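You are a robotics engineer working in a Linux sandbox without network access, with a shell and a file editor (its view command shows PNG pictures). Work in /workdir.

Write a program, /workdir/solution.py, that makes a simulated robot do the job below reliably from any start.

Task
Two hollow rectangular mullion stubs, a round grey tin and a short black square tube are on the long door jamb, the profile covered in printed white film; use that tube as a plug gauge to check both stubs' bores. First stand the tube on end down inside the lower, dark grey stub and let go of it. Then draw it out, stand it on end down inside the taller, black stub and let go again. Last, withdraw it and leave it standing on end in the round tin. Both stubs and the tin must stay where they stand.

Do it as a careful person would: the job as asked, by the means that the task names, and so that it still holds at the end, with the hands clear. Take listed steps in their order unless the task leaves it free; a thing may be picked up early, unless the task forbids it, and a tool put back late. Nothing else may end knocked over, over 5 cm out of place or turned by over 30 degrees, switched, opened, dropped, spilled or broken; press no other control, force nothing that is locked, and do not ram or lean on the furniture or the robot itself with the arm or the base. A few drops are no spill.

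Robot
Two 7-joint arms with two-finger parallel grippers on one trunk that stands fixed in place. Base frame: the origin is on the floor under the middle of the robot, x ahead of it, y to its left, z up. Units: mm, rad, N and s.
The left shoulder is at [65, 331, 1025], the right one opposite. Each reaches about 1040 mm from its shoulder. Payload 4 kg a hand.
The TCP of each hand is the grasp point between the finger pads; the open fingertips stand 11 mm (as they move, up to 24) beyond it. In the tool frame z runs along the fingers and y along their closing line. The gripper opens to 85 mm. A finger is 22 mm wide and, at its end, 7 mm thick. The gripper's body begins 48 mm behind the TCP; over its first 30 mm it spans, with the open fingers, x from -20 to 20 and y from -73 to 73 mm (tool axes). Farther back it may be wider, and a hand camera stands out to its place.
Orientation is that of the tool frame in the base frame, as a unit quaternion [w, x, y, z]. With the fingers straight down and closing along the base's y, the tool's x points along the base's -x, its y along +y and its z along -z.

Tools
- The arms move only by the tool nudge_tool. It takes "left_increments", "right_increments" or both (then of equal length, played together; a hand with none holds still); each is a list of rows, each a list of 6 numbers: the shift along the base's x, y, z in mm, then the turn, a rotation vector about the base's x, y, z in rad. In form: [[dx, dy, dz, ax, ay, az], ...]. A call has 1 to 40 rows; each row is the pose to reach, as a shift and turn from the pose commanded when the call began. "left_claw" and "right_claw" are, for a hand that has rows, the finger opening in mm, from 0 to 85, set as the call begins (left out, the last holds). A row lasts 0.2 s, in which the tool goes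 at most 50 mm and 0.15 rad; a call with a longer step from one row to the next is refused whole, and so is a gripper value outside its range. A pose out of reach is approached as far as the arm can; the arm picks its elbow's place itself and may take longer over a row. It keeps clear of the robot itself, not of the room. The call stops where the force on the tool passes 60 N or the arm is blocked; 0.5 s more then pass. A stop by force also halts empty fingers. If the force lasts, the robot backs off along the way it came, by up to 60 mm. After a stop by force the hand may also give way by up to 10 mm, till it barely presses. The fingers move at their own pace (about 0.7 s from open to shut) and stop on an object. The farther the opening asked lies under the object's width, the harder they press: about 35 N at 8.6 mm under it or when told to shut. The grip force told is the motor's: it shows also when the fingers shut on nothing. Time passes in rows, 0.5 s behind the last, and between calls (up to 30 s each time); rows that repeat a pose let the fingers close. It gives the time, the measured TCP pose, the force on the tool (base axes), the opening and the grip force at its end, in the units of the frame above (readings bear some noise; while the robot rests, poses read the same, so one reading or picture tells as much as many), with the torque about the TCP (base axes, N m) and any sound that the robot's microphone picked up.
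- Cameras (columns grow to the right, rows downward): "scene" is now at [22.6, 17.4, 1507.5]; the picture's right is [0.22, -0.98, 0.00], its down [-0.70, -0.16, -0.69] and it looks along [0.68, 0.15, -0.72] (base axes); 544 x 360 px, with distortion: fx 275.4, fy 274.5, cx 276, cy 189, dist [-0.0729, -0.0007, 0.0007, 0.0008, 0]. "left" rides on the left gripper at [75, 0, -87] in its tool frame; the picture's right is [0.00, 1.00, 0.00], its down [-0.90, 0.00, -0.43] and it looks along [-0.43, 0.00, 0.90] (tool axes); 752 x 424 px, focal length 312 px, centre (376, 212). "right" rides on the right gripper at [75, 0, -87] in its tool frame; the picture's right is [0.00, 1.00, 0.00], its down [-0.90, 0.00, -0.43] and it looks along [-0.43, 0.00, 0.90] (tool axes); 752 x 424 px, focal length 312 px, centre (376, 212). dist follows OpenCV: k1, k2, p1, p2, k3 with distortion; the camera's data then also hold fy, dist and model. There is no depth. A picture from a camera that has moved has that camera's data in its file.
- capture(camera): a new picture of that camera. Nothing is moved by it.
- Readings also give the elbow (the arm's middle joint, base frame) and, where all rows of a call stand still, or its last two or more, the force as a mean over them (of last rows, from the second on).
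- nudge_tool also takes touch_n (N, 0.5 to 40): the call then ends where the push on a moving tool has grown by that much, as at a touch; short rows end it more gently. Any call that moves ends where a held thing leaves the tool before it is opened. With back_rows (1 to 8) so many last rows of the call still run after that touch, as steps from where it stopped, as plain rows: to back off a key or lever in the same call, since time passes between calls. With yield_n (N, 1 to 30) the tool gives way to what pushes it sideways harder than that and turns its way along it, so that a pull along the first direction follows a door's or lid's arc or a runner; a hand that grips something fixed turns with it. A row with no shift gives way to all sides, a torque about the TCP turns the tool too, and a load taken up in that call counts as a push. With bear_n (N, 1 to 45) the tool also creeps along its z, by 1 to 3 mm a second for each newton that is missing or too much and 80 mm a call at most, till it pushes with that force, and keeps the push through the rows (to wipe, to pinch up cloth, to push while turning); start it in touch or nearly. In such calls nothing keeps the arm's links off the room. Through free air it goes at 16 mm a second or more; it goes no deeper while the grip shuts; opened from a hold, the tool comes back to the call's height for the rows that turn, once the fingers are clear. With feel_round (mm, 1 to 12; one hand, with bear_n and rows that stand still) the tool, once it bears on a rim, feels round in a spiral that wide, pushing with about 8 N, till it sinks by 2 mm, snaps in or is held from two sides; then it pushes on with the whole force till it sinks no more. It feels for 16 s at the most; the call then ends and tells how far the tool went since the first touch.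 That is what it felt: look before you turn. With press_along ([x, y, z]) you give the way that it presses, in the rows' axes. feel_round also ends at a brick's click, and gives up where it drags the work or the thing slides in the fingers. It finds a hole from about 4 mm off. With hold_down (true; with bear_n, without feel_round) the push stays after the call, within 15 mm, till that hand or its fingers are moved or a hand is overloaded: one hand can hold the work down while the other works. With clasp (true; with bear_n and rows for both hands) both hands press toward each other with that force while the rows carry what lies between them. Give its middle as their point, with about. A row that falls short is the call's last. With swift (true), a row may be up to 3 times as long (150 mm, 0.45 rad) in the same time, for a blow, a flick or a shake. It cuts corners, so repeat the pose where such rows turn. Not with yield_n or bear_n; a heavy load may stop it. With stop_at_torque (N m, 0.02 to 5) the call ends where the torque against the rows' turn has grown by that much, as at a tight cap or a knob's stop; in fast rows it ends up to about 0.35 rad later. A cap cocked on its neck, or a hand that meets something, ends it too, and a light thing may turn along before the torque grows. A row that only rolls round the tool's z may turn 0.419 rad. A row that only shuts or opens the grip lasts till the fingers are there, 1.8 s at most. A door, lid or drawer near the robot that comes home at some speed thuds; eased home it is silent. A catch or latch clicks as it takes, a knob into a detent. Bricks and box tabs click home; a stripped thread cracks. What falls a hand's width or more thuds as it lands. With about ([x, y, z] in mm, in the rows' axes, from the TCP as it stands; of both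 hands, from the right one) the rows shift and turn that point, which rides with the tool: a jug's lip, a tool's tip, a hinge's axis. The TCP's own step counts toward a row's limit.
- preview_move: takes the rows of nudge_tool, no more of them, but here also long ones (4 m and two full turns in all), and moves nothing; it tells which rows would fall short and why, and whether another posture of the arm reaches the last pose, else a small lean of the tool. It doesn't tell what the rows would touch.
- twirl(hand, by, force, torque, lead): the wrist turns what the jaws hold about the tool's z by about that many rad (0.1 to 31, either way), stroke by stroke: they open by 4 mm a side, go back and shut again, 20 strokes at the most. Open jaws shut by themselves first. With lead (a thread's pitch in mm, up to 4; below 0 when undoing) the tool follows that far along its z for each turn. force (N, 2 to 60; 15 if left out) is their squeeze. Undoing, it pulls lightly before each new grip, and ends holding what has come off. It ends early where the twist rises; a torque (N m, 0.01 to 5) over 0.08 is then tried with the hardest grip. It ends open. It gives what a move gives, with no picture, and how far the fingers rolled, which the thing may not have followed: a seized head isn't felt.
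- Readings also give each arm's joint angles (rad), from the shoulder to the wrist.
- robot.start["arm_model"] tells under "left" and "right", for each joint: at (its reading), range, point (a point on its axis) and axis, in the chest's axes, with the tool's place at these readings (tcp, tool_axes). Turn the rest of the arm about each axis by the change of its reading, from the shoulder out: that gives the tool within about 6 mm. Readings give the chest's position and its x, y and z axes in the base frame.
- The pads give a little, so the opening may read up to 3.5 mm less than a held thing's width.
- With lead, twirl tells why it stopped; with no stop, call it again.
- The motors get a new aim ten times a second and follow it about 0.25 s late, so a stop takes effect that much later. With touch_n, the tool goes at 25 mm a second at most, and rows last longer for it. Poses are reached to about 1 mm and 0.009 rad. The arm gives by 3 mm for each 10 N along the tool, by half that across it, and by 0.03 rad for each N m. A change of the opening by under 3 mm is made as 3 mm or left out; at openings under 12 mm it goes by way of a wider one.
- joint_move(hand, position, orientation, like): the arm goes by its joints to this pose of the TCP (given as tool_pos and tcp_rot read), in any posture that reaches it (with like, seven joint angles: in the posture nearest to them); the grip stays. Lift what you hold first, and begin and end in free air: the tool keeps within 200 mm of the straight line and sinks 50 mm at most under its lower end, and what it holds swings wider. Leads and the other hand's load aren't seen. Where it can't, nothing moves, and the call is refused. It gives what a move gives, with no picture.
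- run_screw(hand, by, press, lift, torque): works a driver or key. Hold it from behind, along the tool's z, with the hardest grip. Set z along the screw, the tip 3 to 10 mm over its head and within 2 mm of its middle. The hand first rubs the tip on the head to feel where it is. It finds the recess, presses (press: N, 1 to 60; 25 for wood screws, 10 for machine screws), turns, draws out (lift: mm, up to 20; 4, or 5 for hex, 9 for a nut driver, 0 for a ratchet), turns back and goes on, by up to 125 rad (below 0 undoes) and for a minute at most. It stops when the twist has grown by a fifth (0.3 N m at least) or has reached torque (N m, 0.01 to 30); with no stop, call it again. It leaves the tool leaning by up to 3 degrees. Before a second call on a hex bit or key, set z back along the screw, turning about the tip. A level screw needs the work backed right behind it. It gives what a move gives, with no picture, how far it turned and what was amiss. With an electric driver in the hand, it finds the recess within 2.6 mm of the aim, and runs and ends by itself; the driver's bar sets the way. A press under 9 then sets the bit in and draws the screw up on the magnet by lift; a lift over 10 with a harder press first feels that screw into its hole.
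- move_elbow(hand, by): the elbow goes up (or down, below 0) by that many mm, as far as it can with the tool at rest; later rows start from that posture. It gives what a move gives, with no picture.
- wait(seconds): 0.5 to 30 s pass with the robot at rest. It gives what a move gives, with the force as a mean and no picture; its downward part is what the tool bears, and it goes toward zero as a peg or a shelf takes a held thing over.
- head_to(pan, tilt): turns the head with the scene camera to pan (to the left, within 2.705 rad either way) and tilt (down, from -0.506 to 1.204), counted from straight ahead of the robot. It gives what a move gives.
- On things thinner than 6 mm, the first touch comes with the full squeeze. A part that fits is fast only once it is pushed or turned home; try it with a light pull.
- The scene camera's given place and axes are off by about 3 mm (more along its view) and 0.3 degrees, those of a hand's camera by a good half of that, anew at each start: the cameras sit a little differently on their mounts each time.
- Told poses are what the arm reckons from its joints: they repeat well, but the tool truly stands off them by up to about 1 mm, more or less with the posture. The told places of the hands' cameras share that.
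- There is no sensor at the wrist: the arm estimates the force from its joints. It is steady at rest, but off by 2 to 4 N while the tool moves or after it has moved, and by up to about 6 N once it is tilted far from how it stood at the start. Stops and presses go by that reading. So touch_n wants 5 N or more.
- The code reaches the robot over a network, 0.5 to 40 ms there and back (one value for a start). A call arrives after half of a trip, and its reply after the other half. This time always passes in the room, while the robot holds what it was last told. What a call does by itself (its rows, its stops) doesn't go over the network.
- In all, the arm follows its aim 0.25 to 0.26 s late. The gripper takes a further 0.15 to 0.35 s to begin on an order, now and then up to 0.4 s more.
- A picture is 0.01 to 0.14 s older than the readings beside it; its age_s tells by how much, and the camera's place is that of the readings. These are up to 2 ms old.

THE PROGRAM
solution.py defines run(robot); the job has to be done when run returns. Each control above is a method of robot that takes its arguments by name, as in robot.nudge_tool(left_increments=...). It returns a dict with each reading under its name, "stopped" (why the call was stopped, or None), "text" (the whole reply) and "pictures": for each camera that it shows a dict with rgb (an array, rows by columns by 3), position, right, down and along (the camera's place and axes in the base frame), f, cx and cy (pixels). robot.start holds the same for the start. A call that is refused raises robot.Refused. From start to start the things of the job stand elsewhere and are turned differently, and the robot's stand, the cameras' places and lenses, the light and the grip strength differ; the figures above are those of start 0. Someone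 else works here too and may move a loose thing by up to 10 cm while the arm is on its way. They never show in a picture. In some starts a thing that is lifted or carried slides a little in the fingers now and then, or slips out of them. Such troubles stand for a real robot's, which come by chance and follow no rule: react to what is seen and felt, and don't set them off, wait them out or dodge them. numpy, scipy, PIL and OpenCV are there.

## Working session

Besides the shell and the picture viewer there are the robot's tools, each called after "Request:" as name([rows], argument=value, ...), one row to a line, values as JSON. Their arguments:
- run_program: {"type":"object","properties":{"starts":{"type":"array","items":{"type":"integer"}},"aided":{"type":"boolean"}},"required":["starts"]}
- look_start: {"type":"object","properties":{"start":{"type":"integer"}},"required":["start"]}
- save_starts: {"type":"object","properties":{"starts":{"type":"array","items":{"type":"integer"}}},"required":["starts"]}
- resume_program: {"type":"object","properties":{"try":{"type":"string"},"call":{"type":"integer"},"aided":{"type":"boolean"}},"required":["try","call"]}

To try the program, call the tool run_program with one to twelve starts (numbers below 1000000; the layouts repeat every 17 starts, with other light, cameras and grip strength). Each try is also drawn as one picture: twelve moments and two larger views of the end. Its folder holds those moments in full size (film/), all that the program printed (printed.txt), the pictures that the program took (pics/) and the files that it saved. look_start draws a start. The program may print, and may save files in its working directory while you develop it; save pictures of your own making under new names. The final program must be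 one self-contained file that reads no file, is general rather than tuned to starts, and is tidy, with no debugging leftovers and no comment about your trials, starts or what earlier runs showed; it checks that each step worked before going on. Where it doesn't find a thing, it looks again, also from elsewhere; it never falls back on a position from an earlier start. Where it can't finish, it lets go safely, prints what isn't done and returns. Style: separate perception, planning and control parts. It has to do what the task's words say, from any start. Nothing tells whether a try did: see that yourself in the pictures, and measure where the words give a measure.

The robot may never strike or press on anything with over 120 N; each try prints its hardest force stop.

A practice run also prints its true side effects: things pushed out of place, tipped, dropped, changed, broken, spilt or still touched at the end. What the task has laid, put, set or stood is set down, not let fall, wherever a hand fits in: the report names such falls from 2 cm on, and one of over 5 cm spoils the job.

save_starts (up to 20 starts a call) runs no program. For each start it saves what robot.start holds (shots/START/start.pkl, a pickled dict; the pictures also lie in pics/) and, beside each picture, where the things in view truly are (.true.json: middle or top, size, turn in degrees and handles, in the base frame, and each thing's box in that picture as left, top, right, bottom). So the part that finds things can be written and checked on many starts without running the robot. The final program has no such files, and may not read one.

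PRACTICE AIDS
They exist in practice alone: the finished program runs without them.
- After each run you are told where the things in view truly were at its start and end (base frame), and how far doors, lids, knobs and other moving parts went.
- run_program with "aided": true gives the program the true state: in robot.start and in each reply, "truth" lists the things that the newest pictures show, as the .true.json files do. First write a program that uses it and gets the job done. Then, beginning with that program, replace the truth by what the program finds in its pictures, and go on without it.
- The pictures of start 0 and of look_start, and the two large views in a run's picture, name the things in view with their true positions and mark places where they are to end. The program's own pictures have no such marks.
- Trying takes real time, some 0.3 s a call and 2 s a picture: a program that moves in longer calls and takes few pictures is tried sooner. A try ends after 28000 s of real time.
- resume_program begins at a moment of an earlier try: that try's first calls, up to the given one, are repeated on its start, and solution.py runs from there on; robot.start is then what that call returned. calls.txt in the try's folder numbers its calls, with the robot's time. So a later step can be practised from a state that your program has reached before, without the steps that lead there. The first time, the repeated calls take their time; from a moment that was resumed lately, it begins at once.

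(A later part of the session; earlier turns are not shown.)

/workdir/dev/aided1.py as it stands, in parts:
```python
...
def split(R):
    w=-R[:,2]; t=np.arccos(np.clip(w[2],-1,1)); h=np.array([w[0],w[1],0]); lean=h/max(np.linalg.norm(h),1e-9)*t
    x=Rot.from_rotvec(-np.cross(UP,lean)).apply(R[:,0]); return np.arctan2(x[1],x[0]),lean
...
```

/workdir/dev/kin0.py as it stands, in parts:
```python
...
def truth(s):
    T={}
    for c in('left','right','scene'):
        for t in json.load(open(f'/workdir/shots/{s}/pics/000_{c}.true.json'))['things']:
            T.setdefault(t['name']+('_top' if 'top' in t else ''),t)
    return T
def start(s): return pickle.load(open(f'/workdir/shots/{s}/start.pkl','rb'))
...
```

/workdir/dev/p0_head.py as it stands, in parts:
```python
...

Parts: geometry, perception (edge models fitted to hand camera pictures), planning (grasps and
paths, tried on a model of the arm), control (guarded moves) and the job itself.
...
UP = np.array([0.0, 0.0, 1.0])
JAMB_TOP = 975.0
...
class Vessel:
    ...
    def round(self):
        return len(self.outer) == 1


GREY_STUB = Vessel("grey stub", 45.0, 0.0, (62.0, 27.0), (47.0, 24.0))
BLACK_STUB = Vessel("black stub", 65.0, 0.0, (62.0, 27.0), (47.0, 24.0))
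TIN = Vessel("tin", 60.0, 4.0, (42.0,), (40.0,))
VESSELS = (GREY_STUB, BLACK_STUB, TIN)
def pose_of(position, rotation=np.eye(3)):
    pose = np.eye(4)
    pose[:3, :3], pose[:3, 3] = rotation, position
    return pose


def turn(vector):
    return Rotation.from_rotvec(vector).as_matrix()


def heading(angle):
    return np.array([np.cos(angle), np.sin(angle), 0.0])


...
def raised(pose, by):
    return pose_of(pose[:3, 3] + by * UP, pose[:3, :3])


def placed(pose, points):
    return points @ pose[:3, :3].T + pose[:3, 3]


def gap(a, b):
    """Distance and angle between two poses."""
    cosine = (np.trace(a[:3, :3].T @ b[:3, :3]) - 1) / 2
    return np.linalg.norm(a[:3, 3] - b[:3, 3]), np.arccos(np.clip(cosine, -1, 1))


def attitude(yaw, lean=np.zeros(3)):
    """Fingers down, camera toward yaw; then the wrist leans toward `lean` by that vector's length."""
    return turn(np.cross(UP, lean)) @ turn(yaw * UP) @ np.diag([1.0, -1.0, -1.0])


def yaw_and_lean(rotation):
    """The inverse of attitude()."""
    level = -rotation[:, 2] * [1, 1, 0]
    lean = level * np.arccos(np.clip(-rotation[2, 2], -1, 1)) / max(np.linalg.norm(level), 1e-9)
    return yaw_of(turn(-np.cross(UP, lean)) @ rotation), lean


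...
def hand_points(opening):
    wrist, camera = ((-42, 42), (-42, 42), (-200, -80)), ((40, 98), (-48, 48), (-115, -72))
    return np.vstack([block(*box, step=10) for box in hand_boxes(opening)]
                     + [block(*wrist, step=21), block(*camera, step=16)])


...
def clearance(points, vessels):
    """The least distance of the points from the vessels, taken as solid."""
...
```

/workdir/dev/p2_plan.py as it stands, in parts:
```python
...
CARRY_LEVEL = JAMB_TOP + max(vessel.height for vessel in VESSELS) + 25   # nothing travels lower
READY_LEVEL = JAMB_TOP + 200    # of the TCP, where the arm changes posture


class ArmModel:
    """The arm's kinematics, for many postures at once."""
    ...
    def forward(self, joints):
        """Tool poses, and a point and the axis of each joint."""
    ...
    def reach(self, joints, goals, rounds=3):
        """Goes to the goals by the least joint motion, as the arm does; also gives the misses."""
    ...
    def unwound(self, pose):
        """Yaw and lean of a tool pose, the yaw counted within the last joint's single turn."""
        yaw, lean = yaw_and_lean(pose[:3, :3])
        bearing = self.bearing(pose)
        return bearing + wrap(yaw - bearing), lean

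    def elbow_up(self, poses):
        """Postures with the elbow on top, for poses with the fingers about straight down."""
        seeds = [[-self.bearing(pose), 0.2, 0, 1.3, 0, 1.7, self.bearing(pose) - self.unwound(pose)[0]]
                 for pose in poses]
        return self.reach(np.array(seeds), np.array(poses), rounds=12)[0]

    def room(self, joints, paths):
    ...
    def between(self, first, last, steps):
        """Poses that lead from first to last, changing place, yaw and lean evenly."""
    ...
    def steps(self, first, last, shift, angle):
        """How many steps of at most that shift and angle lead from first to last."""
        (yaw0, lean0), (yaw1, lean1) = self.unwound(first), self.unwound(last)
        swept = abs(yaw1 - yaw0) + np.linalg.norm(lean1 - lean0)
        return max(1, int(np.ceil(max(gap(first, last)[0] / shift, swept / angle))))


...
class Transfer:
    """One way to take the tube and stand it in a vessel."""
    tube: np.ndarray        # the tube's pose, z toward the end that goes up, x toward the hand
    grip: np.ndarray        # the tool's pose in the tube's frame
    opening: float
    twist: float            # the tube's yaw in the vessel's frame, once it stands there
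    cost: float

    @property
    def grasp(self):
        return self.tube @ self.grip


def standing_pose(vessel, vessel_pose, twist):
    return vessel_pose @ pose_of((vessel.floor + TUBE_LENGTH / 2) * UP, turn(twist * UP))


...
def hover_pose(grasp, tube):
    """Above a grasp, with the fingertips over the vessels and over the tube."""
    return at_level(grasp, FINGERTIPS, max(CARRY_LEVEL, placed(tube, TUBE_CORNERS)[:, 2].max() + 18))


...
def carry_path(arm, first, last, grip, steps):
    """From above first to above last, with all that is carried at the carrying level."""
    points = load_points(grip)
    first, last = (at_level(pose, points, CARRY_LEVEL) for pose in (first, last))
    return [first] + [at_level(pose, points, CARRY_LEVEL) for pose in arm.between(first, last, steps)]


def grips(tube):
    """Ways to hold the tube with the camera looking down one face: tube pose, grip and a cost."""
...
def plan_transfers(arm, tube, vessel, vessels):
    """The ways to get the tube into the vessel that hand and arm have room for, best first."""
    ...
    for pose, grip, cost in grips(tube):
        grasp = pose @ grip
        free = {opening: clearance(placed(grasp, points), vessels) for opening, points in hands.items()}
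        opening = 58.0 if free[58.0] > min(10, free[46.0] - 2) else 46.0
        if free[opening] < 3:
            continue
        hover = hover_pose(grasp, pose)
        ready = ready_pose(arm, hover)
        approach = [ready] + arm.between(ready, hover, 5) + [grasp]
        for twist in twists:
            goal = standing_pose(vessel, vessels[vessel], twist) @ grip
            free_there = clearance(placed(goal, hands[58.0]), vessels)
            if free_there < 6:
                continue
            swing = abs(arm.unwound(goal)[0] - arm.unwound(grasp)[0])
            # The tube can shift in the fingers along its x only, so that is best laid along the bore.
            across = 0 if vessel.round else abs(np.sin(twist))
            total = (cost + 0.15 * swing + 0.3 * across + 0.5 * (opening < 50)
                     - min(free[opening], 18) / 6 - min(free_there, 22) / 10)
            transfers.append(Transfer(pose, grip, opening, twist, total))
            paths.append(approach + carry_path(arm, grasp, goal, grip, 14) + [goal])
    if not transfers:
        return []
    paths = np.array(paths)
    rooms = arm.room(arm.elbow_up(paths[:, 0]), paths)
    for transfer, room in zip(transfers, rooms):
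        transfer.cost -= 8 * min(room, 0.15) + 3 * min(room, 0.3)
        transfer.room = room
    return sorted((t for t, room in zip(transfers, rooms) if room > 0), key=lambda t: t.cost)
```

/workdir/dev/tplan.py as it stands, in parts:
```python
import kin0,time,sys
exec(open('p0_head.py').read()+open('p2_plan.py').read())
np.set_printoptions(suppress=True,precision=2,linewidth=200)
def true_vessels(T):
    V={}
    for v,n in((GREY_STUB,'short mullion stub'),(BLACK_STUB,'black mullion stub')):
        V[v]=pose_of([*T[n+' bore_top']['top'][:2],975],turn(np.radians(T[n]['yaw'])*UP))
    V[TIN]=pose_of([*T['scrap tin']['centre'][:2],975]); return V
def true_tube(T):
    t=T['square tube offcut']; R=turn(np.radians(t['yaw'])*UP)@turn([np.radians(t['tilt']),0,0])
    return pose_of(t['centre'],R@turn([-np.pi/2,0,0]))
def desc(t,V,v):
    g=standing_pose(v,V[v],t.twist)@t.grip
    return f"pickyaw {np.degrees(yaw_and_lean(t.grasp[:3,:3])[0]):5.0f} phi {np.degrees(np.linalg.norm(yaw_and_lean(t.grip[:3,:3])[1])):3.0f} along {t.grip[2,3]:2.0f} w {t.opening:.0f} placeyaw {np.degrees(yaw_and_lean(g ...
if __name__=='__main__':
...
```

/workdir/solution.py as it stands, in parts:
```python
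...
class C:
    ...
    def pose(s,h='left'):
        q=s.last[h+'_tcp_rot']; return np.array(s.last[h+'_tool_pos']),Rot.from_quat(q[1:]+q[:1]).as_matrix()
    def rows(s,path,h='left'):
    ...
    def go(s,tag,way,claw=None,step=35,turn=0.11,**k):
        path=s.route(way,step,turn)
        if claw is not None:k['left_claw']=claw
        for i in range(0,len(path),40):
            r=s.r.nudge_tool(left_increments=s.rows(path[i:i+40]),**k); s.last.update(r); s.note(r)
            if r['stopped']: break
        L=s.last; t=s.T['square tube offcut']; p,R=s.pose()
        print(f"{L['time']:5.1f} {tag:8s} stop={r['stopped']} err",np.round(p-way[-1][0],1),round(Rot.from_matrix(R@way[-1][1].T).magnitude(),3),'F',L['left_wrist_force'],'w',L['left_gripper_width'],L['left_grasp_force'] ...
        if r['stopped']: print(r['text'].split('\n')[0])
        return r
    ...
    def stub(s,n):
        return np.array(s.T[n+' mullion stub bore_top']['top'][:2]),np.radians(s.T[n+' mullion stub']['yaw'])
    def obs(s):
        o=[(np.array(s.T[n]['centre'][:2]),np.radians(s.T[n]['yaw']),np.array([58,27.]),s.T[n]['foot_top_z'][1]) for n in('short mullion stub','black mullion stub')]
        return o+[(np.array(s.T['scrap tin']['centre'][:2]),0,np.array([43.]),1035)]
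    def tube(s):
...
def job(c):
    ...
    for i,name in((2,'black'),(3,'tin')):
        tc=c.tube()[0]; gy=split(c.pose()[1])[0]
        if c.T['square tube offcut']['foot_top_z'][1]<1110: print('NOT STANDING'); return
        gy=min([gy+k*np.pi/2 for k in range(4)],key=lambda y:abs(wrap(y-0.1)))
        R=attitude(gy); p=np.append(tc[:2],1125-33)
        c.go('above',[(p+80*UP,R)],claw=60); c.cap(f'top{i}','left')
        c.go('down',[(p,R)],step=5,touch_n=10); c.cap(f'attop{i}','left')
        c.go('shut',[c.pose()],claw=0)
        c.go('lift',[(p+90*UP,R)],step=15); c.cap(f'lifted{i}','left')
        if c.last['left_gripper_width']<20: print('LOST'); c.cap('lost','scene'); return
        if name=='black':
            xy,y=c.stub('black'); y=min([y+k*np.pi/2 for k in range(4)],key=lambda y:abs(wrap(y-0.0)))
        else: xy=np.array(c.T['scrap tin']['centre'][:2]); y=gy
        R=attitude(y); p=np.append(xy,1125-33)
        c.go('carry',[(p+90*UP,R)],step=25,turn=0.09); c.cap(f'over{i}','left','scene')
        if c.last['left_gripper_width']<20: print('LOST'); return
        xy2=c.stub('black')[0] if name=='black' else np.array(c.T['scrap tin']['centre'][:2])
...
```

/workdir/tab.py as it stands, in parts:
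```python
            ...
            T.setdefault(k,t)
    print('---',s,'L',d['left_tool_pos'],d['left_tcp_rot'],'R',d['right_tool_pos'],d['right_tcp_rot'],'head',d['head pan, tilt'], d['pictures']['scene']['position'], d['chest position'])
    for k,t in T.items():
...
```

```bash
cd /workdir/dev && cat > tplan2.py <<'E'
from tplan import *
import tplan
def room(self, joints, paths):
    rec=[]
    for goals in np.swapaxes(paths, 0, 1):
        joints, points, miss = self.reach(joints, goals)
        elbow, wrist = points[:, 3], points[:, 5]
        rec.append(np.column_stack([np.minimum(joints-self.low,self.high-joints),joints[:, 3] - 0.25, np.abs(joints[:, 5]) - 0.25,(elbow[:, 2] - CARRY_LEVEL - 130) / 300,(np.linalg.norm((wrist - self.trunk)[:, :2], axis=1) - 220) / 200,np.where(miss > 0.02, -1.0, 1.0)]))
    tplan.rec=np.array(rec); return np.ones(len(paths))
ArmModel.room=room
names='q1 q2 q3 q4 q5 q6 q7 stretch sing elbow trunk miss'.split()
for s in map(int,sys.argv[1:]):
    arm=ArmModel(kin0.start(s),'left'); T=kin0.truth(s); V=true_vessels(T); tube=true_tube(T)
    import builtins
    tplan.sorted=lambda x,key:list(x)
    P=plan_transfers(arm,tube,GREY_STUB,V); rec=tplan.rec; print('##',s)
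    for i in np.argsort(-rec.min((0,2)))[:14]:
        r=rec[:,i]; print(desc(P[i],V,GREY_STUB),[(names[k],int(r[:,k].argmin()),round(float(r[:,k].min()),2)) for k in np.argsort(r.min(0))[:3]])
E
python3 tplan2.py 3 11 13 15
```

```text
## 3
pickyaw    -2 phi  55 along  5 w 58 placeyaw   136 room 1.00 free 8 [('q4', 22, -0.07), ('sing', 6, 0.08), ('q6', 0, 0.23)]
pickyaw    -2 phi  65 along 20 w 58 placeyaw   136 room 1.00 free 5 [('q4', 22, -0.2), ('q6', 0, 0.25), ('sing', 6, 0.37)]
pickyaw    -2 phi  65 along  5 w 58 placeyaw   136 room 1.00 free 14 [('q4', 22, -0.25), ('q6', 0, 0.23), ('sing', 6, 0.38)]
pickyaw   178 phi  65 along  5 w 58 placeyaw   136 room 1.00 free 34 [('q4', 22, -0.25), ('q6', 7, -0.19), ('q7', 5, -0.03)]
pickyaw    -2 phi  75 along 50 w 58 placeyaw   136 room 1.00 free 6 [('q4', 22, -0.28), ('q6', 0, 0.29), ('elbow', 21, 0.51)]
pickyaw   178 phi  65 along 20 w 58 placeyaw   136 room 1.00 free 24 [('q6', 7, -0.28), ('q4', 22, -0.2), ('q7', 7, -0.04)]
pickyaw   178 phi  75 along 50 w 58 placeyaw   136 room 1.00 free 15 [('q4', 22, -0.29), ('q6', 7, -0.07), ('q7', 7, -0.04)]
pickyaw    -2 phi  55 along  5 w 58 placeyaw  -134 room 1.00 free 8 [('trunk', 21, -0.31), ('q6', 21, 0.01), ('sing', 6, 0.08)]
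pickyaw   178 phi  75 along  5 w 58 placeyaw  -134 room 1.00 free 41 [('trunk', 21, -0.33), ('q6', 21, -0.25), ('q7', 5, -0.03)]
pickyaw   178 phi  75 along 20 w 58 placeyaw  -134 room 1.00 free 30 [('trunk', 21, -0.33), ('q6', 21, -0.26), ('q7', 7, -0.03)]
pickyaw   178 phi  75 along 35 w 58 placeyaw  -134 room 1.00 free 21 [('trunk', 21, -0.33), ('q6', 21, -0.27), ('q7', 7, -0.04)]
pickyaw   178 phi  75 along 50 w 58 placeyaw  -134 room 1.00 free 15 [('trunk', 21, -0.33), ('q6', 21, -0.28), ('q7', 7, -0.04)]
pickyaw   178 phi  65 along  5 w 58 placeyaw  -134 room 1.00 free 34 [('trunk', 21, -0.33), ('q6', 7, -0.19), ('q7', 5, -0.03)]
pickyaw   178 phi  65 along 20 w 58 placeyaw  -134 room 1.00 free 24 [('trunk', 21, -0.33), ('q6', 7, -0.28), ('q7', 7, -0.04)]
## 11
pickyaw   132 phi  55 along  5 w 46 placeyaw   136 room 1.00 free 10 [('q6', 7, -0.22), ('sing', 22, -0.14), ('q4', 22, -0.08)]
pickyaw   132 phi  75 along 50 w 58 placeyaw   136 room 1.00 free 36 [('q4', 22, -0.28), ('q6', 7, 0.05), ('sing', 21, 0.18)]
pickyaw   132 phi  55 along  5 w 46 placeyaw  -134 room 1.00 free 10 [('trunk', 21, -0.31), ('q6', 7, -0.22), ('stretch', 7, 0.15)]
pickyaw   132 phi  55 along 20 w 58 placeyaw  -134 room 1.00 free 19 [('q6', 7, -0.32), ('trunk', 21, -0.31), ('stretch', 7, -0.04)]
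pickyaw   132 phi  55 along 20 w 58 placeyaw   136 room 1.00 free 19 [('q6', 7, -0.32), ('stretch', 7, -0.04), ('q4', 22, -0.03)]
pickyaw   132 phi  75 along  5 w 46 placeyaw  -134 room 1.00 free 5 [('trunk', 21, -0.33), ('q6', 21, -0.21), ('elbow', 22, 0.48)]
pickyaw   132 phi  75 along 20 w 58 placeyaw  -134 room 1.00 free 12 [('trunk', 21, -0.33), ('q6', 21, -0.22), ('stretch', 7, 0.49)]
pickyaw   132 phi  75 along 35 w 58 placeyaw  -134 room 1.00 free 24 [('trunk', 21, -0.33), ('q6', 21, -0.24), ('stretch', 7, 0.41)]
pickyaw   132 phi  75 along 50 w 58 placeyaw  -134 room 1.00 free 36 [('trunk', 21, -0.33), ('q6', 21, -0.25), ('stretch', 7, 0.32)]
pickyaw   132 phi  65 along  5 w 46 placeyaw  -134 room 1.00 free 7 [('trunk', 21, -0.33), ('q6', 21, -0.12), ('stretch', 7, 0.37)]
pickyaw   132 phi  65 along 20 w 58 placeyaw  -134 room 1.00 free 15 [('trunk', 21, -0.33), ('q6', 21, -0.14), ('stretch', 7, 0.27)]
pickyaw   132 phi  65 along 35 w 58 placeyaw  -134 room 1.00 free 27 [('trunk', 21, -0.33), ('q6', 21, -0.15), ('stretch', 7, 0.14)]
pickyaw   132 phi  65 along 50 w 58 placeyaw  -134 room 1.00 free 39 [('trunk', 21, -0.33), ('q6', 7, -0.25), ('stretch', 7, -0.06)]
pickyaw   132 phi  75 along 35 w 58 placeyaw   136 room 1.00 free 24 [('q4', 22, -0.34), ('q6', 7, 0.1), ('sing', 21, 0.17)]
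## 13
pickyaw   118 phi  55 along 35 w 58 placeyaw   136 room 1.00 free 28 [('q6', 7, -0.0), ('sing', 22, 0.01), ('q4', 22, 0.02)]
pickyaw   118 phi  45 along  5 w 58 placeyaw   136 room 1.00 free 24 [('q6', 7, -0.03), ('q4', 22, 0.09), ('sing', 22, 0.14)]
pickyaw   118 phi  55 along 50 w 58 placeyaw   136 room 1.00 free 28 [('q6', 7, -0.05), ('q4', 22, 0.06), ('sing', 22, 0.08)]
pickyaw   118 phi  55 along 20 w 58 placeyaw   136 room 1.00 free 28 [('sing', 22, -0.07), ('q4', 22, -0.03), ('q6', 7, 0.03)]
pickyaw   118 phi  45 along 20 w 58 placeyaw   136 room 1.00 free 28 [('q6', 7, -0.07), ('q4', 22, 0.14), ('sing', 22, 0.2)]
pickyaw   118 phi  35 along  5 w 58 placeyaw   136 room 1.00 free 24 [('q6', 7, -0.12), ('q7', 21, 0.17), ('q4', 22, 0.25)]
pickyaw   118 phi  45 along 35 w 58 placeyaw   136 room 1.00 free 28 [('q6', 7, -0.12), ('q4', 22, 0.18), ('sing', 22, 0.26)]
pickyaw   118 phi  35 along  5 w 58 placeyaw  -134 room 1.00 free 24 [('trunk', 22, -0.14), ('q6', 7, -0.12), ('elbow', 6, 0.26)]
pickyaw   118 phi  55 along 35 w 58 placeyaw    46 room 1.00 free 28 [('q6', 13, -0.14), ('elbow', 6, 0.42), ('stretch', 9, 0.48)]
pickyaw   118 phi  45 along 20 w 58 placeyaw    46 room 1.00 free 28 [('q6', 12, -0.16), ('elbow', 6, 0.34), ('stretch', 7, 0.48)]
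pickyaw   118 phi  65 along 35 w 58 placeyaw   136 room 1.00 free 28 [('q4', 22, -0.16), ('sing', 22, -0.05), ('q6', 7, 0.13)]
pickyaw   118 phi  35 along 20 w 58 placeyaw   136 room 1.00 free 28 [('q6', 7, -0.16), ('q7', 21, 0.15), ('elbow', 6, 0.22)]
pickyaw   118 phi  35 along 20 w 58 placeyaw  -134 room 1.00 free 28 [('q6', 7, -0.16), ('trunk', 22, -0.14), ('elbow', 6, 0.22)]
pickyaw   118 phi  55 along  5 w 58 placeyaw   136 room 1.00 free 25 [('sing', 22, -0.16), ('q4', 22, -0.08), ('q6', 7, 0.07)]
## 15
pickyaw    -0 phi  55 along 50 w 58 placeyaw   136 room 1.00 free 24 [('q4', 22, 0.04), ('sing', 6, 0.08), ('q6', 0, 0.32)]
pickyaw    -0 phi  55 along 35 w 58 placeyaw    46 room 1.00 free 35 [('q6', 21, 0.03), ('sing', 6, 0.07), ('q4', 6, 0.28)]
pickyaw    -0 phi  55 along 50 w 58 placeyaw    46 room 1.00 free 24 [('q6', 21, -0.01), ('sing', 6, 0.08), ('q4', 6, 0.25)]
pickyaw    -0 phi  55 along 35 w 58 placeyaw   136 room 1.00 free 35 [('q4', 22, -0.01), ('sing', 6, 0.07), ('q6', 0, 0.31)]
pickyaw    -0 phi  55 along 20 w 58 placeyaw   136 room 1.00 free 45 [('q4', 22, -0.06), ('sing', 6, 0.07), ('q6', 0, 0.29)]
pickyaw    -0 phi  55 along  5 w 58 placeyaw   136 room 1.00 free 56 [('q4', 22, -0.11), ('sing', 6, 0.07), ('q6', 0, 0.28)]
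pickyaw    -0 phi  65 along 50 w 58 placeyaw   136 room 1.00 free 36 [('q4', 22, -0.12), ('q6', 0, 0.32), ('sing', 6, 0.35)]
pickyaw    -0 phi  65 along 35 w 58 placeyaw   136 room 1.00 free 47 [('q4', 22, -0.17), ('q6', 0, 0.31), ('sing', 6, 0.35)]
pickyaw   180 phi  65 along 35 w 58 placeyaw   136 room 1.00 free 32 [('q4', 22, -0.17), ('q6', 7, -0.16), ('q7', 5, -0.04)]
pickyaw    -0 phi  35 along 20 w 58 placeyaw    46 room 1.00 free 8 [('sing', 5, -0.21), ('q4', 6, -0.04), ('q6', 21, 0.21)]
pickyaw    -0 phi  35 along 20 w 58 placeyaw   -44 room 1.00 free 8 [('sing', 5, -0.21), ('q6', 21, -0.19), ('q4', 6, -0.04)]
pickyaw    -0 phi  35 along 20 w 58 placeyaw   136 room 1.00 free 8 [('sing', 5, -0.21), ('q4', 6, -0.04), ('q6', 0, 0.29)]
pickyaw    -0 phi  65 along 20 w 58 placeyaw   136 room 1.00 free 59 [('q4', 22, -0.22), ('q6', 0, 0.29), ('sing', 6, 0.35)]
pickyaw   180 phi  65 along 20 w 58 placeyaw   136 room 1.00 free 36 [('q4', 22, -0.22), ('q6', 7, -0.11), ('q7', 5, -0.03)]
```

```bash
cd /workdir/dev && cat > sw.py <<'E'
import numpy as np
from tplan import *
S=np.array([65,331,1025.])
def best(p,R):
    z=R[:,2]; W=p-309.5*z; v=W-S; d=np.linalg.norm(v); u=v/d; a,b=421,314.5
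    q4=np.arccos(np.clip((d*d-a*a-b*b)/(2*a*b),-1,1))
    n=np.cross(UP,u); n/=np.linalg.norm(n); al=(d*d+a*a-b*b)/(2*d); out=[]
    for sw in np.radians(np.arange(-90,91,10)):
        E=S+al*u+np.sqrt(max(a*a-al*al,0))*(np.cos(sw)*np.cross(u,n)+np.sin(sw)*n); f=(W-E)/np.linalg.norm(W-E)
        if E[2]>1200: out.append((min(2.53-q4,2.04-np.arccos(f@z)),np.degrees(sw)))
    return max(out) if out else (-1,0)
for xy in((322,112),(322,182),(287,147),(252,41),(252,112)):
    print(xy)
    for phi in(35,45,55,65,75):
        row=[]
        for az in(31,46,61,91,121,136,151):
            h=heading(np.radians(az)); R=attitude(np.radians(az),np.radians(phi)*h)
            m=min(best(np.array([*xy,z])+14*h,R) for z in(1080,1150)); row.append(f'{az}:{m[0]:5.2f}({m[1]:3.0f})')
        print('  ',phi,' '.join(row))
for s in (11,13,3):
    T=kin0.truth(s); V=true_vessels(T); tube=true_tube(T); print('##',s)
    for pose,grip,c in grips(tube):
        print((round(np.degrees(yaw_and_lean((pose@grip)[:3,:3])[0])),round(np.degrees(np.linalg.norm(yaw_and_lean(grip[:3,:3])[1]))),int(grip[2,3]),[round(clearance(placed(pose@grip,hand_points(w)),V)) for w in(58,46)]),end=' ')
    print()
E
python3 sw.py
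```

```text
(322, 112)
   35 31: 0.27( 50) 46: 0.43( 50) 61: 0.59( 50) 91: 0.51( 90) 121: 0.34( 90) 136: 0.31( 90) 151: 0.32( 70)
   45 31: 0.27( 60) 46: 0.46( 60) 61: 0.65( 60) 91: 0.42( 90) 121: 0.20( 90) 136: 0.16( 90) 151: 0.17( 80)
   55 31: 0.28( 70) 46: 0.50( 70) 61: 0.68( 80) 91: 0.33( 90) 121: 0.06( 90) 136:-0.00( 90) 151: 0.02( 80)
   65 31: 0.30( 80) 46: 0.55( 80) 61: 0.65( 70) 91: 0.25( 80) 121:-0.09( 90) 136:-0.17( 90) 151:-0.14( 70)
   75 31: 0.31( 70) 46: 0.56( 70) 61: 0.62( 70) 91: 0.18( 70) 121:-0.24( 90) 136:-0.37( 90) 151:-0.31( 90)
(322, 182)
   35 31: 0.20( 50) 46: 0.34( 50) 61: 0.48( 60) 91: 0.51( 90) 121: 0.33( 90) 136: 0.28( 90) 151: 0.26( 90)
   45 31: 0.18( 60) 46: 0.35( 70) 61: 0.52( 70) 91: 0.45( 90) 121: 0.21( 90) 136: 0.14( 90) 151: 0.12( 90)
   55 31: 0.17( 70) 46: 0.37( 80) 61: 0.57( 80) 91: 0.38( 90) 121: 0.09( 90) 136: 0.00( 90) 151:-0.03( 90)
   65 31: 0.19( 80) 46: 0.41( 80) 61: 0.63( 80) 91: 0.32( 80) 121:-0.02( 90) 136:-0.14( 90) 151:-0.19( 80)
   75 31: 0.19( 70) 46: 0.41( 70) 61: 0.67( 70) 91: 0.27( 70) 121:-0.13( 90) 136:-0.30( 90) 151:-0.38( 90)
(287, 147)
   35 31: 0.29( 50) 46: 0.43( 60) 61: 0.57( 60) 91: 0.43( 90) 121: 0.28( 90) 136: 0.26( 90) 151: 0.26( 70)
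   45 31: 0.29( 70) 46: 0.46( 70) 61: 0.62( 90) 91: 0.35( 90) 121: 0.16( 90) 136: 0.12( 90) 151: 0.13( 70)
   55 31: 0.30( 80) 46: 0.50( 80) 61: 0.59( 80) 91: 0.27( 90) 121: 0.03( 90) 136:-0.03( 90) 151:-0.01( 60)
   65 31: 0.33( 80) 46: 0.55( 80) 61: 0.56( 80) 91: 0.20( 80) 121:-0.11( 90) 136:-0.19( 90) 151:-0.16( 50)
   75 31: 0.33( 70) 46: 0.59( 80) 61: 0.53( 70) 91: 0.13( 80) 121:-0.24( 90) 136:-0.36( 90) 151:-0.33( 90)
(252, 41)
   35 31: 0.45( 50) 46: 0.61( 50) 61: 0.62( 90) 91: 0.41( 90) 121: 0.32( 90) 136: 0.34( 70) 151: 0.39( 50)
   45 31: 0.48( 60) 46: 0.68( 60) 61: 0.56( 90) 91: 0.29( 90) 121: 0.17( 90) 136: 0.19( 70) 151: 0.26( 50)
   55 31: 0.52( 70) 46: 0.68( 80) 61: 0.49( 80) 91: 0.17( 90) 121: 0.01( 90) 136: 0.04( 70) 151: 0.14( 50)
   65 31: 0.57( 80) 46: 0.64( 80) 61: 0.44( 80) 91: 0.05( 90) 121:-0.17( 90) 136:-0.12( 70) 151: 0.01( 40)
   75 31: 0.59( 70) 46: 0.61( 70) 61: 0.39( 70) 91:-0.05( 80) 121:-0.36( 90) 136:-0.29( 80) 151:-0.10( 40)
(252, 112)
   35 31: 0.38( 50) 46: 0.52( 60) 61: 0.57( 90) 91: 0.37( 90) 121: 0.26( 90) 136: 0.26( 80) 151: 0.29( 60)
   45 31: 0.40( 70) 46: 0.57( 70) 61: 0.53( 90) 91: 0.27( 90) 121: 0.12( 90) 136: 0.12( 90) 151: 0.16( 50)
   55 31: 0.43( 80) 46: 0.63( 80) 61: 0.48( 90) 91: 0.18( 90) 121:-0.02( 90) 136:-0.03( 70) 151: 0.03( 50)
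   65 31: 0.47( 80) 46: 0.62( 80) 61: 0.44( 80) 91: 0.09( 90) 121:-0.17( 90) 136:-0.18( 50) 151:-0.10( 50)
   75 31: 0.51( 80) 46: 0.60( 70) 61: 0.40( 70) 91: 0.00( 80) 121:-0.34( 90) 136:-0.36( 90) 151:-0.23( 90)
## 11
(-48, 35, 5, [-14, -14]) (-48, 35, 20, [-11, -6]) (-48, 35, 35, [-9, -4]) (-48, 35, 50, [-1, 2]) (-48, 45, 5, [-11, -11]) (-48, 45, 20, [-11, -5]) (-48, 45, 35, [-8, -5]) (-48, 45, 50, [-4, 0]) (-48, 55, 5, [-11, -5]) (-48, 55, 20, [-11, -5]) (-48, 55, 35, [-9, -5]) (-48, 55, 50, [-5, -1]) (-48, 65, 5, [-10, -5]) (-48, 65, 20, [-11, -5]) (-48, 65, 35, [-9, -5]) (-48, 65, 50, [-5, -3]) (-48, 75, 5, [-10, -4]) (-48, 75, 20, [-11, -5]) (-48, 75, 35, [-9, -5]) (-48, 75, 50, [-7, -4]) (132, 35, 5, [14, 16]) (132, 35, 20, [21, 25]) (132, 35, 35, [29, 33]) (132, 35, 50, [40, 42]) (132, 45, 5, [10, 13]) (132, 45, 20, [21, 25]) (132, 45, 35, [30, 33]) (132, 45, 50, [40, 43]) (132, 55, 5, [7, 10]) (132, 55, 20, [19, 21]) (132, 55, 35, [30, 33]) (132, 55, 50, [41, 44]) (132, 65, 5, [4, 7]) (132, 65, 20, [15, 18]) (132, 65, 35, [27, 30]) (132, 65, 50, [39, 42]) (132, 75, 5, [1, 5]) (132, 75, 20, [12, 15]) (132, 75, 35, [24, 25]) (132, 75, 50, [36, 37]) 
## 13
(118, 35, 5, [24, 27]) (118, 35, 20, [28, 28]) (118, 35, 35, [28, 28]) (118, 35, 50, [28, 28]) (118, 45, 5, [24, 27]) (118, 45, 20, [28, 28]) (118, 45, 35, [28, 28]) (118, 45, 50, [28, 28]) (118, 55, 5, [25, 27]) (118, 55, 20, [28, 28]) (118, 55, 35, [28, 28]) (118, 55, 50, [28, 28]) (118, 65, 5, [22, 24]) (118, 65, 20, [28, 28]) (118, 65, 35, [28, 28]) (118, 65, 50, [28, 28]) (118, 75, 5, [18, 21]) (118, 75, 20, [28, 28]) (118, 75, 35, [28, 28]) (118, 75, 50, [29, 29]) (-62, 35, 5, [-22, -22]) (-62, 35, 20, [-19, -19]) (-62, 35, 35, [-12, -12]) (-62, 35, 50, [-11, -6]) (-62, 45, 5, [-11, -11]) (-62, 45, 20, [-12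, -11]) (-62, 45, 35, [-12, -9]) (-62, 45, 50, [-12, -6]) (-62, 55, 5, [-5, -3]) (-62, 55, 20, [-12, -6]) (-62, 55, 35, [-12, -6]) (-62, 55, 50, [-11, -6]) (-62, 65, 5, [-3, 0]) (-62, 65, 20, [-9, -5]) (-62, 65, 35, [-12, -6]) (-62, 65, 50, [-12, -6]) (-62, 75, 5, [-1, 4]) (-62, 75, 20, [-8, -4]) (-62, 75, 35, [-12, -6]) (-62, 75, 50, [-11, -6]) 
## 3
(178, 35, 5, [11, 11]) (178, 35, 20, [7, 7]) (178, 35, 35, [7, 7]) (178, 35, 50, [7, 7]) (178, 45, 5, [17, 17]) (178, 45, 20, [11, 11]) (178, 45, 35, [7, 7]) (178, 45, 50, [7, 7]) (178, 55, 5, [26, 26]) (178, 55, 20, [18, 18]) (178, 55, 35, [11, 11]) (178, 55, 50, [7, 7]) (178, 65, 5, [34, 34]) (178, 65, 20, [24, 24]) (178, 65, 35, [15, 15]) (178, 65, 50, [10, 10]) (178, 75, 5, [41, 41]) (178, 75, 20, [30, 30]) (178, 75, 35, [21, 21]) (178, 75, 50, [15, 15]) (-2, 35, 5, [-7, -7]) (-2, 35, 20, [-11, -11]) (-2, 35, 35, [-13, -13]) (-2, 35, 50, [-14, -14]) (-2, 45, 5, [1, 1]) (-2, 45, 20, [-5, -5]) (-2, 45, 35, [-10, -10]) (-2, 45, 50, [-14, -14]) (-2, 55, 5, [8, 8]) (-2, 55, 20, [0, 0]) (-2, 55, 35, [-5, -5]) (-2, 55, 50, [-7, -7]) (-2, 65, 5, [14, 14]) (-2, 65, 20, [5, 5]) (-2, 65, 35, [0, 0]) (-2, 65, 50, [0, 0]) (-2, 75, 5, [22, 22]) (-2, 75, 20, [11, 11]) (-2, 75, 35, [6, 6]) (-2, 75, 50, [6, 6]) 
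```

```bash
cd /workdir/dev && python3 - <<'E'
s=open('p2_plan.py').read()
s=s.replace('''    def elbow_up(self, poses):
        """Postures with the elbow on top, for poses with the fingers about straight down."""
        seeds = [[-self.bearing(pose), 0.2, 0, 1.3, 0, 1.7, self.bearing(pose) - self.unwound(pose)[0]]
                 for pose in poses]
        return self.reach(np.array(seeds), np.array(poses), rounds=12)[0]
''','''    def posture(self, pose, swivel=0.0):
        """Joints for a pose with the fingers about straight down; swivel takes the elbow aside."""
        bearing = self.bearing(pose)
        seed = [0.6 * swivel - bearing, 0.2 + 0.25 * abs(swivel), swivel, 1.3, 0, 1.7,
                bearing - self.unwound(pose)[0] + 0.3 * swivel]
        return self.reach(np.array([seed]), pose[None], rounds=8)[0][0]
''')
s=s.replace('''    cost: float

''','''    ready: np.ndarray       # the pose and the posture from which the arm sets out
    posture: np.ndarray
    cost: float

''',1)
s=s.replace('''        approach = [ready] + arm.between(ready, hover, 5) + [grasp]
''','''        approach = [ready] + arm.between(ready, hover, 5) + [grasp]
        postures = {swivel: arm.posture(ready, swivel) for swivel in SWIVELS}
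''')
s=s.replace('''            transfers.append(Transfer(pose, grip, opening, twist, total))
            paths.append(approach + carry_path(arm, grasp, goal, grip, 14) + [goal])
''','''            path = approach + carry_path(arm, grasp, goal, grip, 14) + [goal]
            for swivel, posture in postures.items():
                transfers.append(Transfer(pose, grip, opening, twist, ready, posture, total + 0.1 * abs(swivel)))
                transfers[-1].sw = swivel
                paths.append(path)
''')
s=s.replace('''    paths = np.array(paths)
    rooms = arm.room(arm.elbow_up(paths[:, 0]), paths)
''','''    rooms = arm.room(np.array([transfer.posture for transfer in transfers]), np.array(paths))
''')
s=s.replace("READY_LEVEL = JAMB_TOP + 200    # of the TCP, where the arm changes posture\n","READY_LEVEL = JAMB_TOP + 200    # of the TCP, where the arm changes posture\nSWIVELS = (-1.5, -1.0, -0.5, 0.0, 0.5, 1.0, 1.5)\n")
open('p2_plan.py','w').write(s)
s=open('tplan.py').read()
s=s.replace("room {t.room:.2f}","sw {t.sw:4.1f} room {t.room:.2f}").replace('pickyaw','pk').replace('placeyaw','pl').replace('along','al')
open('tplan.py','w').write(s)
E
python3 tplan.py; python3 - <<'E'
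import sys; sys.path.insert(0,'/workdir/dev')
import os; os.chdir('/workdir/dev')
from tplan import *
arm=ArmModel(kin0.start(4),'left')
for r in(330,400,480):
  for sw in SWIVELS:
    p=pose_of([65+r,331,1175],attitude(0.)); q=arm.posture(p,sw); print(r,sw,q,arm.forward(q[None])[1][0,3])
E
```

```text
 0  60 pk   -50 phi  45 al 35 w 58 pl    46 sw -1.0 room 0.30 free 42 | 195 pk   -44 phi   0 al 42 w 58 pl   -13 sw  0.0 room 0.28 free 53 | 607 pk  -103 phi  12 al 42 w 58 pl  -120 sw  0.0 room 0.29 free 31 3.8
 1 122 pk   -79 phi  45 al 50 w 58 pl    46 sw -1.5 room 0.25 free 12 | 210 pk    46 phi   0 al 42 w 58 pl    80 sw  0.0 room 0.28 free 47 | 648 pk    80 phi  12 al 42 w 58 pl   120 sw -0.5 room 0.30 free 31 3.9
 2  77 pk   -45 phi  35 al 35 w 58 pl   136 sw  0.0 room 0.29 free 19 | 236 pk   -44 phi   0 al 42 w 58 pl   -63 sw  0.0 room 0.32 free 47 | 539 pk  -153 phi  12 al 42 w 58 pl  -150 sw -0.5 room 0.35 free 31 2.4
 3 NONE 0.8
 4  24 pk    95 phi  55 al 20 w 58 pl   136 sw -1.0 room 0.02 free 21 | 172 pk  -134 phi   0 al 42 w 58 pl  -123 sw  0.0 room 0.18 free 53 | 546 pk  -123 phi  12 al 42 w 58 pl  -120 sw  0.0 room 0.30 free 31 2.3
 5  85 pk   -70 phi  45 al 35 w 58 pl    46 sw -1.0 room 0.28 free 24 | 213 pk    46 phi   0 al 42 w 58 pl    16 sw  0.0 room 0.32 free 53 | 529 pk  -164 phi  12 al 42 w 58 pl  -150 sw  0.0 room 0.32 free 31 2.7
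 6  87 pk   -45 phi  45 al 35 w 58 pl    46 sw -0.5 room 0.29 free 56 | 229 pk   -44 phi   0 al 42 w 58 pl   -45 sw  0.0 room 0.32 free 53 | 304 pk   135 phi  12 al 42 w 58 pl   150 sw  0.0 room 0.30 free 31 4.4
 7  21 pk    -3 phi  55 al 50 w 58 pl    46 sw  1.5 room 0.15 free 36 | 250 pk   -44 phi   0 al 42 w 58 pl   -38 sw  0.0 room 0.32 free 46 | 316 pk  -128 phi  12 al 42 w 58 pl  -120 sw  0.0 room 0.28 free 31 3.4
 8  99 pk   -45 phi  45 al 35 w 58 pl   136 sw  0.0 room 0.19 free 22 | 224 pk  -134 phi   0 al 42 w 58 pl  -156 sw  0.0 room 0.29 free 53 | 267 pk  -156 phi  12 al 42 w 58 pl  -150 sw -0.5 room 0.31 free 31 3.6
 9  77 pk   -45 phi  45 al 50 w 58 pl   136 sw  0.0 room 0.22 free 22 | 251 pk    46 phi   0 al 42 w 58 pl    11 sw  0.0 room 0.29 free 53 | 258 pk   101 phi  24 al 42 w 58 pl   150 sw  0.0 room 0.32 free 30 3.5
10  77 pk    37 phi  45 al 20 w 58 pl   136 sw -0.5 room 0.14 free 18 | 234 pk  -134 phi   0 al 42 w 58 pl  -170 sw  0.0 room 0.30 free 53 | 267 pk  -170 phi  12 al 42 w 58 pl  -150 sw -0.5 room 0.29 free 31 2.9
11 NONE 0.7
12  49 pk   -46 phi  45 al 35 w 58 pl    46 sw  0.0 room 0.24 free 40 | 198 pk  -134 phi   0 al 42 w 58 pl  -138 sw  0.0 room 0.18 free 53 | 590 pk  -138 phi  12 al 42 w 58 pl  -150 sw  0.0 room 0.31 free 31 3.1
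13   2 pk   118 phi  55 al 35 w 58 pl   136 sw  1.5 room 0.01 free 28 | 230 pk  -134 phi   0 al 42 w 58 pl  -153 sw  0.0 room 0.30 free 53 | 498 pk  -153 phi  12 al 42 w 58 pl  -150 sw -0.5 room 0.33 free 31 2.5
14  34 pk    47 phi  45 al 20 w 58 pl   136 sw -0.5 room 0.14 free 5 | 242 pk   -44 phi   0 al 42 w 58 pl   -45 sw  0.0 room 0.31 free 53 | 276 pk  -135 phi  12 al 42 w 58 pl  -150 sw -0.5 room 0.33 free 31 2.7
15  15 pk    -0 phi  55 al 50 w 58 pl    46 sw  1.5 room 0.18 free 24 | 237 pk   -44 phi   0 al 42 w 58 pl   -56 sw  0.0 room 0.32 free 53 | 324 pk  -146 phi  12 al 42 w 58 pl  -120 sw  0.0 room 0.31 free 31 3.0
16  33 pk  -118 phi  55 al 50 w 58 pl    46 sw -1.0 room 0.21 free 11 | 205 pk    46 phi   0 al 42 w 58 pl    30 sw  0.0 room 0.18 free 53 | 577 pk  -150 phi  12 al 42 w 58 pl  -150 sw  0.0 room 0.29 free 31 2.5
330 -1.5 [-1.08  0.32 -1.51  1.36  0.33  1.75 -0.37] [ 108.76  447.49 1426.08]
330 -1.0 [-0.86  0.13 -0.99  1.37  0.11  1.7  -0.12] [  86.2   373.51 1442.62]
330 -0.5 [-0.43  0.08 -0.47  1.38  0.03  1.7  -0.03] [  83.46  347.59 1444.61]
330 0.0 [-0.    0.06  0.    1.39 -0.    1.7   0.01] [  83.01  335.56 1444.95]
330 0.5 [ 0.42  0.05  0.46  1.4  -0.02  1.7   0.04] [  83.01  326.23 1444.99]
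330 1.0 [ 0.89  0.05  0.98  1.41 -0.04  1.7   0.08] [  83.49  313.59 1444.71]
330 1.5 [ 1.29  0.2   1.62  1.42 -0.2   1.73  0.3 ] [  96.03  246.33 1435.81]
400 -1.5 [-0.73  0.47 -1.31  1.16  0.47  1.82 -0.42] [ 190.66  461.24 1402.74]
400 -1.0 [-0.6   0.34 -0.94  1.16  0.28  1.76 -0.25] [ 168.03  414.14 1422.73]
400 -0.5 [-0.33  0.26 -0.47  1.17  0.12  1.74 -0.1 ] [ 157.29  369.78 1432.25]
400 0.0 [ 0.    0.23  0.01  1.18 -0.    1.73  0.01] [ 154.47  335.47 1434.79]
400 0.5 [ 0.33  0.23  0.47  1.2  -0.11  1.74  0.11] [ 155.88  303.11 1433.63]
400 1.0 [ 0.65  0.29  0.96  1.21 -0.24  1.76  0.25] [ 163.59  261.95 1426.96]
400 1.5 [ 0.82  0.41  1.37  1.21 -0.41  1.82  0.42] [ 184.33  210.88 1408.84]
480 -1.5 [-0.44  0.62 -1.13  0.84  0.6   1.93 -0.37] [ 273.6   441.09 1369.91]
480 -1.0 [-0.37  0.55 -0.86  0.85  0.43  1.88 -0.27] [ 258.95  416.24 1385.39]
480 -0.5 [-0.22  0.48 -0.45  0.86  0.21  1.84 -0.13] [ 245.85  377.46 1399.26]
480 0.0 [ 0.    0.44  0.02  0.87 -0.01  1.83  0.01] [ 240.81  334.85 1404.64]
480 0.5 [ 0.23  0.46  0.48  0.88 -0.21  1.84  0.15] [ 244.11  292.79 1401.27]
480 1.0 [ 0.41  0.51  0.9   0.89 -0.42  1.89  0.28] [ 255.61  252.86 1389.25]
480 1.5 [ 0.51  0.58  1.2   0.9  -0.59  1.95  0.39] [ 271.39  223.48 1372.7 ]
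```

```bash
cd /workdir/dev && cat > aided2.py <<'E'
import pickle
np.set_printoptions(suppress=True,precision=2,linewidth=250)
def true_vessels(T):
    V={}
    for v,n in((GREY_STUB,'short mullion stub'),(BLACK_STUB,'black mullion stub')):
        V[v]=pose_of([*T[n+' bore_top']['top'][:2],975],turn(np.radians(T[n]['yaw'])*UP))
    V[TIN]=pose_of([*T['scrap tin']['centre'][:2],975]); return V
def true_tube(T):
    t=T['square tube offcut']; R=turn(np.radians(t['yaw'])*UP)@turn([np.radians(t['tilt']),0,0])
    return pose_of(t['centre'],R@turn([-np.pi/2,0,0]))
class C:
    def __init__(s,robot): s.r=robot; s.last=dict(robot.start); s.log=[]; s.T={}; s.note(robot.start); s.arm=ArmModel(robot.start,'left'); s.prev=None
    def note(s,r):
        for t in r.get('truth',[]): s.T[t['name']+('_top' if 'top' in t else '')]=t
    def pose(s,h='left'):
        return pose_of(s.last[h+'_tool_pos'],Rotation.from_quat(np.roll(s.last[h+'_tcp_rot'],-1)).as_matrix())
    def rows(s,path,h='left'):
        P=s.pose(h); return [[float(v) for v in list(x[:3,3]-P[:3,3])+list(Rotation.from_matrix(x[:3,:3]@P[:3,:3].T).as_rotvec())] for x in path]
    def show(s,tag,r,goal):
        s.last.update(r); s.note(r)
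        L=s.last; t=s.T['square tube offcut']; P=s.pose()
        cur={n:s.T[n]['centre']+[s.T[n]['yaw']] for n in('short mullion stub','black mullion stub','scrap tin') if n in s.T}
        mv=[(n,s.prev[n],cur[n]) for n in cur if s.prev and n in s.prev and np.abs(np.subtract(s.prev[n],cur[n])).max()>1.5]; s.prev=cur
        extra=[l for l in r['text'].split('\n') if not l.startswith(('left','right','chest','head pan','time','stopped'))]
        print(f"{L['time']:5.1f} {tag:7s} {(r['stopped'] or '')[:70]} err",np.round(P[:3,3]-goal[:3,3],1),round(gap(P,goal)[1],3),'F',L['left_wrist_force'],'w',L['left_gripper_width'],L['left_grasp_force'],'q',np.round(L['left_joint angles'],2),'| tube',t['centre'],t.get('yaw'),t.get('tilt'),'inhand',np.round((np.array(t['centre'])-P[:3,3])@P[:3,:3],1),extra or '','VESSELMOVED '+str(mv) if mv else '')
    def run(s,tag,path,claw=None,**k):
        if claw is not None:k['left_claw']=claw
        for i in range(0,len(path),40):
            r=s.r.nudge_tool(left_increments=s.rows(path[i:i+40]),**k); s.last.update(r)
            if r['stopped']: break
        s.show(tag,r,path[-1]); return r
    def go(s,tag,goal,shift=35,angle=0.13,**k):
        P=s.pose(); return s.run(tag,s.arm.between(P,goal,s.arm.steps(P,goal,shift,angle)),**k)
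    def jm(s,tag,goal,like):
        r=s.r.joint_move(hand='left',position=goal[:3,3].tolist(),orientation=np.roll(Rotation.from_matrix(goal[:3,:3]).as_quat(),1).tolist(),like=like.tolist()); s.show(tag,r,goal); print('      like',like)
    def cap(s,tag,*cams):
        for c in cams:
            r=s.r.capture(camera=c); s.note(r)
            s.log.append(dict(tag=tag,cam=c,pic=r['pictures'][c],truth=dict(s.T),state={k:v for k,v in s.last.items() if k not in('pictures','truth')}))
def run(robot):
    c=C(robot)
    try: job(c)
    finally: pickle.dump(c.log,open('log.pkl','wb'))
def job(c):
    robot=c.r; arm=c.arm
    p=c.pose('right')[:3,3]; tgt=np.array([330,-250,1220.])
    r=robot.nudge_tool(right_increments=[[float(v) for v in (tgt-p)*k/8]+[0,0,0] for k in range(1,9)]); c.last.update(r)
    for i,xy in enumerate(((540,340),(380,160))):
        g=pose_of([*xy,1230],attitude(np.radians(-45),np.radians(15)*heading(np.radians(135))))
        if i==0: c.jm('survey',g,arm.posture(g))
        else: c.go('survey',g)
        c.cap(f'survey{i}','left')
    for i,v in enumerate(VESSELS):
        for attempt in range(4):
            V=true_vessels(c.T); tube=true_tube(c.T)
            P=plan_transfers(arm,tube,v,V)
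            if not P: print('NO PLAN'); return
            t=P[0]; print('plan',v.name,'room',round(t.room,2),'phi',round(np.degrees(np.linalg.norm(yaw_and_lean(t.grip[:3,:3])[1]))),t.grip[:3,3])
            hover=hover_pose(t.grasp,t.tube)
            c.go('rise',raised(c.pose(),max(0,1165-c.pose()[2,3])),claw=t.opening)
            c.jm('ready',t.ready,t.posture)
            c.go('hover',hover); c.cap(f'hover{i}','left')
            if gap(true_tube(c.T),tube)[0]>2.5: print('MOVED'); continue
            c.go('down',raised(t.grasp,35),shift=20)
            if gap(true_tube(c.T),tube)[0]>2.5: print('MOVED2'); continue
            c.go('down',t.grasp,shift=5,touch_n=10); c.cap(f'atgrip{i}','left')
            if gap(true_tube(c.T),tube)[0]>2.5: print('MOVED3'); continue
            c.go('shut',c.pose(),left_claw=0)
            goal=standing_pose(v,V[v],t.twist)@t.grip
            path=carry_path(arm,t.grasp,goal,t.grip,arm.steps(t.grasp,goal,25,0.11))
            c.go('lift',path[0],shift=15); c.cap(f'lifted{i}','left')
            if c.last['left_gripper_width']<20 or c.T['square tube offcut']['foot_top_z'][0]<1010: print('LOST'); c.go('open',c.pose(),claw=60); c.cap('lost','left','scene'); continue
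            c.run('carry',path[1:]); c.cap(f'over{i}','left')
            if c.last['left_gripper_width']<20 or c.T['square tube offcut']['foot_top_z'][0]<1010: print('LOST'); c.go('open',c.pose(),claw=60); c.cap('lost','left','scene'); continue
            V=true_vessels(c.T); goal=standing_pose(v,V[v],t.twist)@t.grip
            c.go('align',raised(goal,path[-1][2,3]-goal[2,3])); 
            c.go('low',raised(goal,v.height+14),shift=15); c.cap(f'low{i}','left')
            c.go('insert',raised(goal,-20),shift=4,touch_n=6)
            c.go('open',c.pose(),claw=58)
            c.go('away',hover_pose(goal,standing_pose(v,V[v],t.twist)),shift=20); c.cap(f'away{i}','left')
            break
E
cat p0_head.py p2_plan.py aided2.py > ../solution.py
```

```text
(no output)
```

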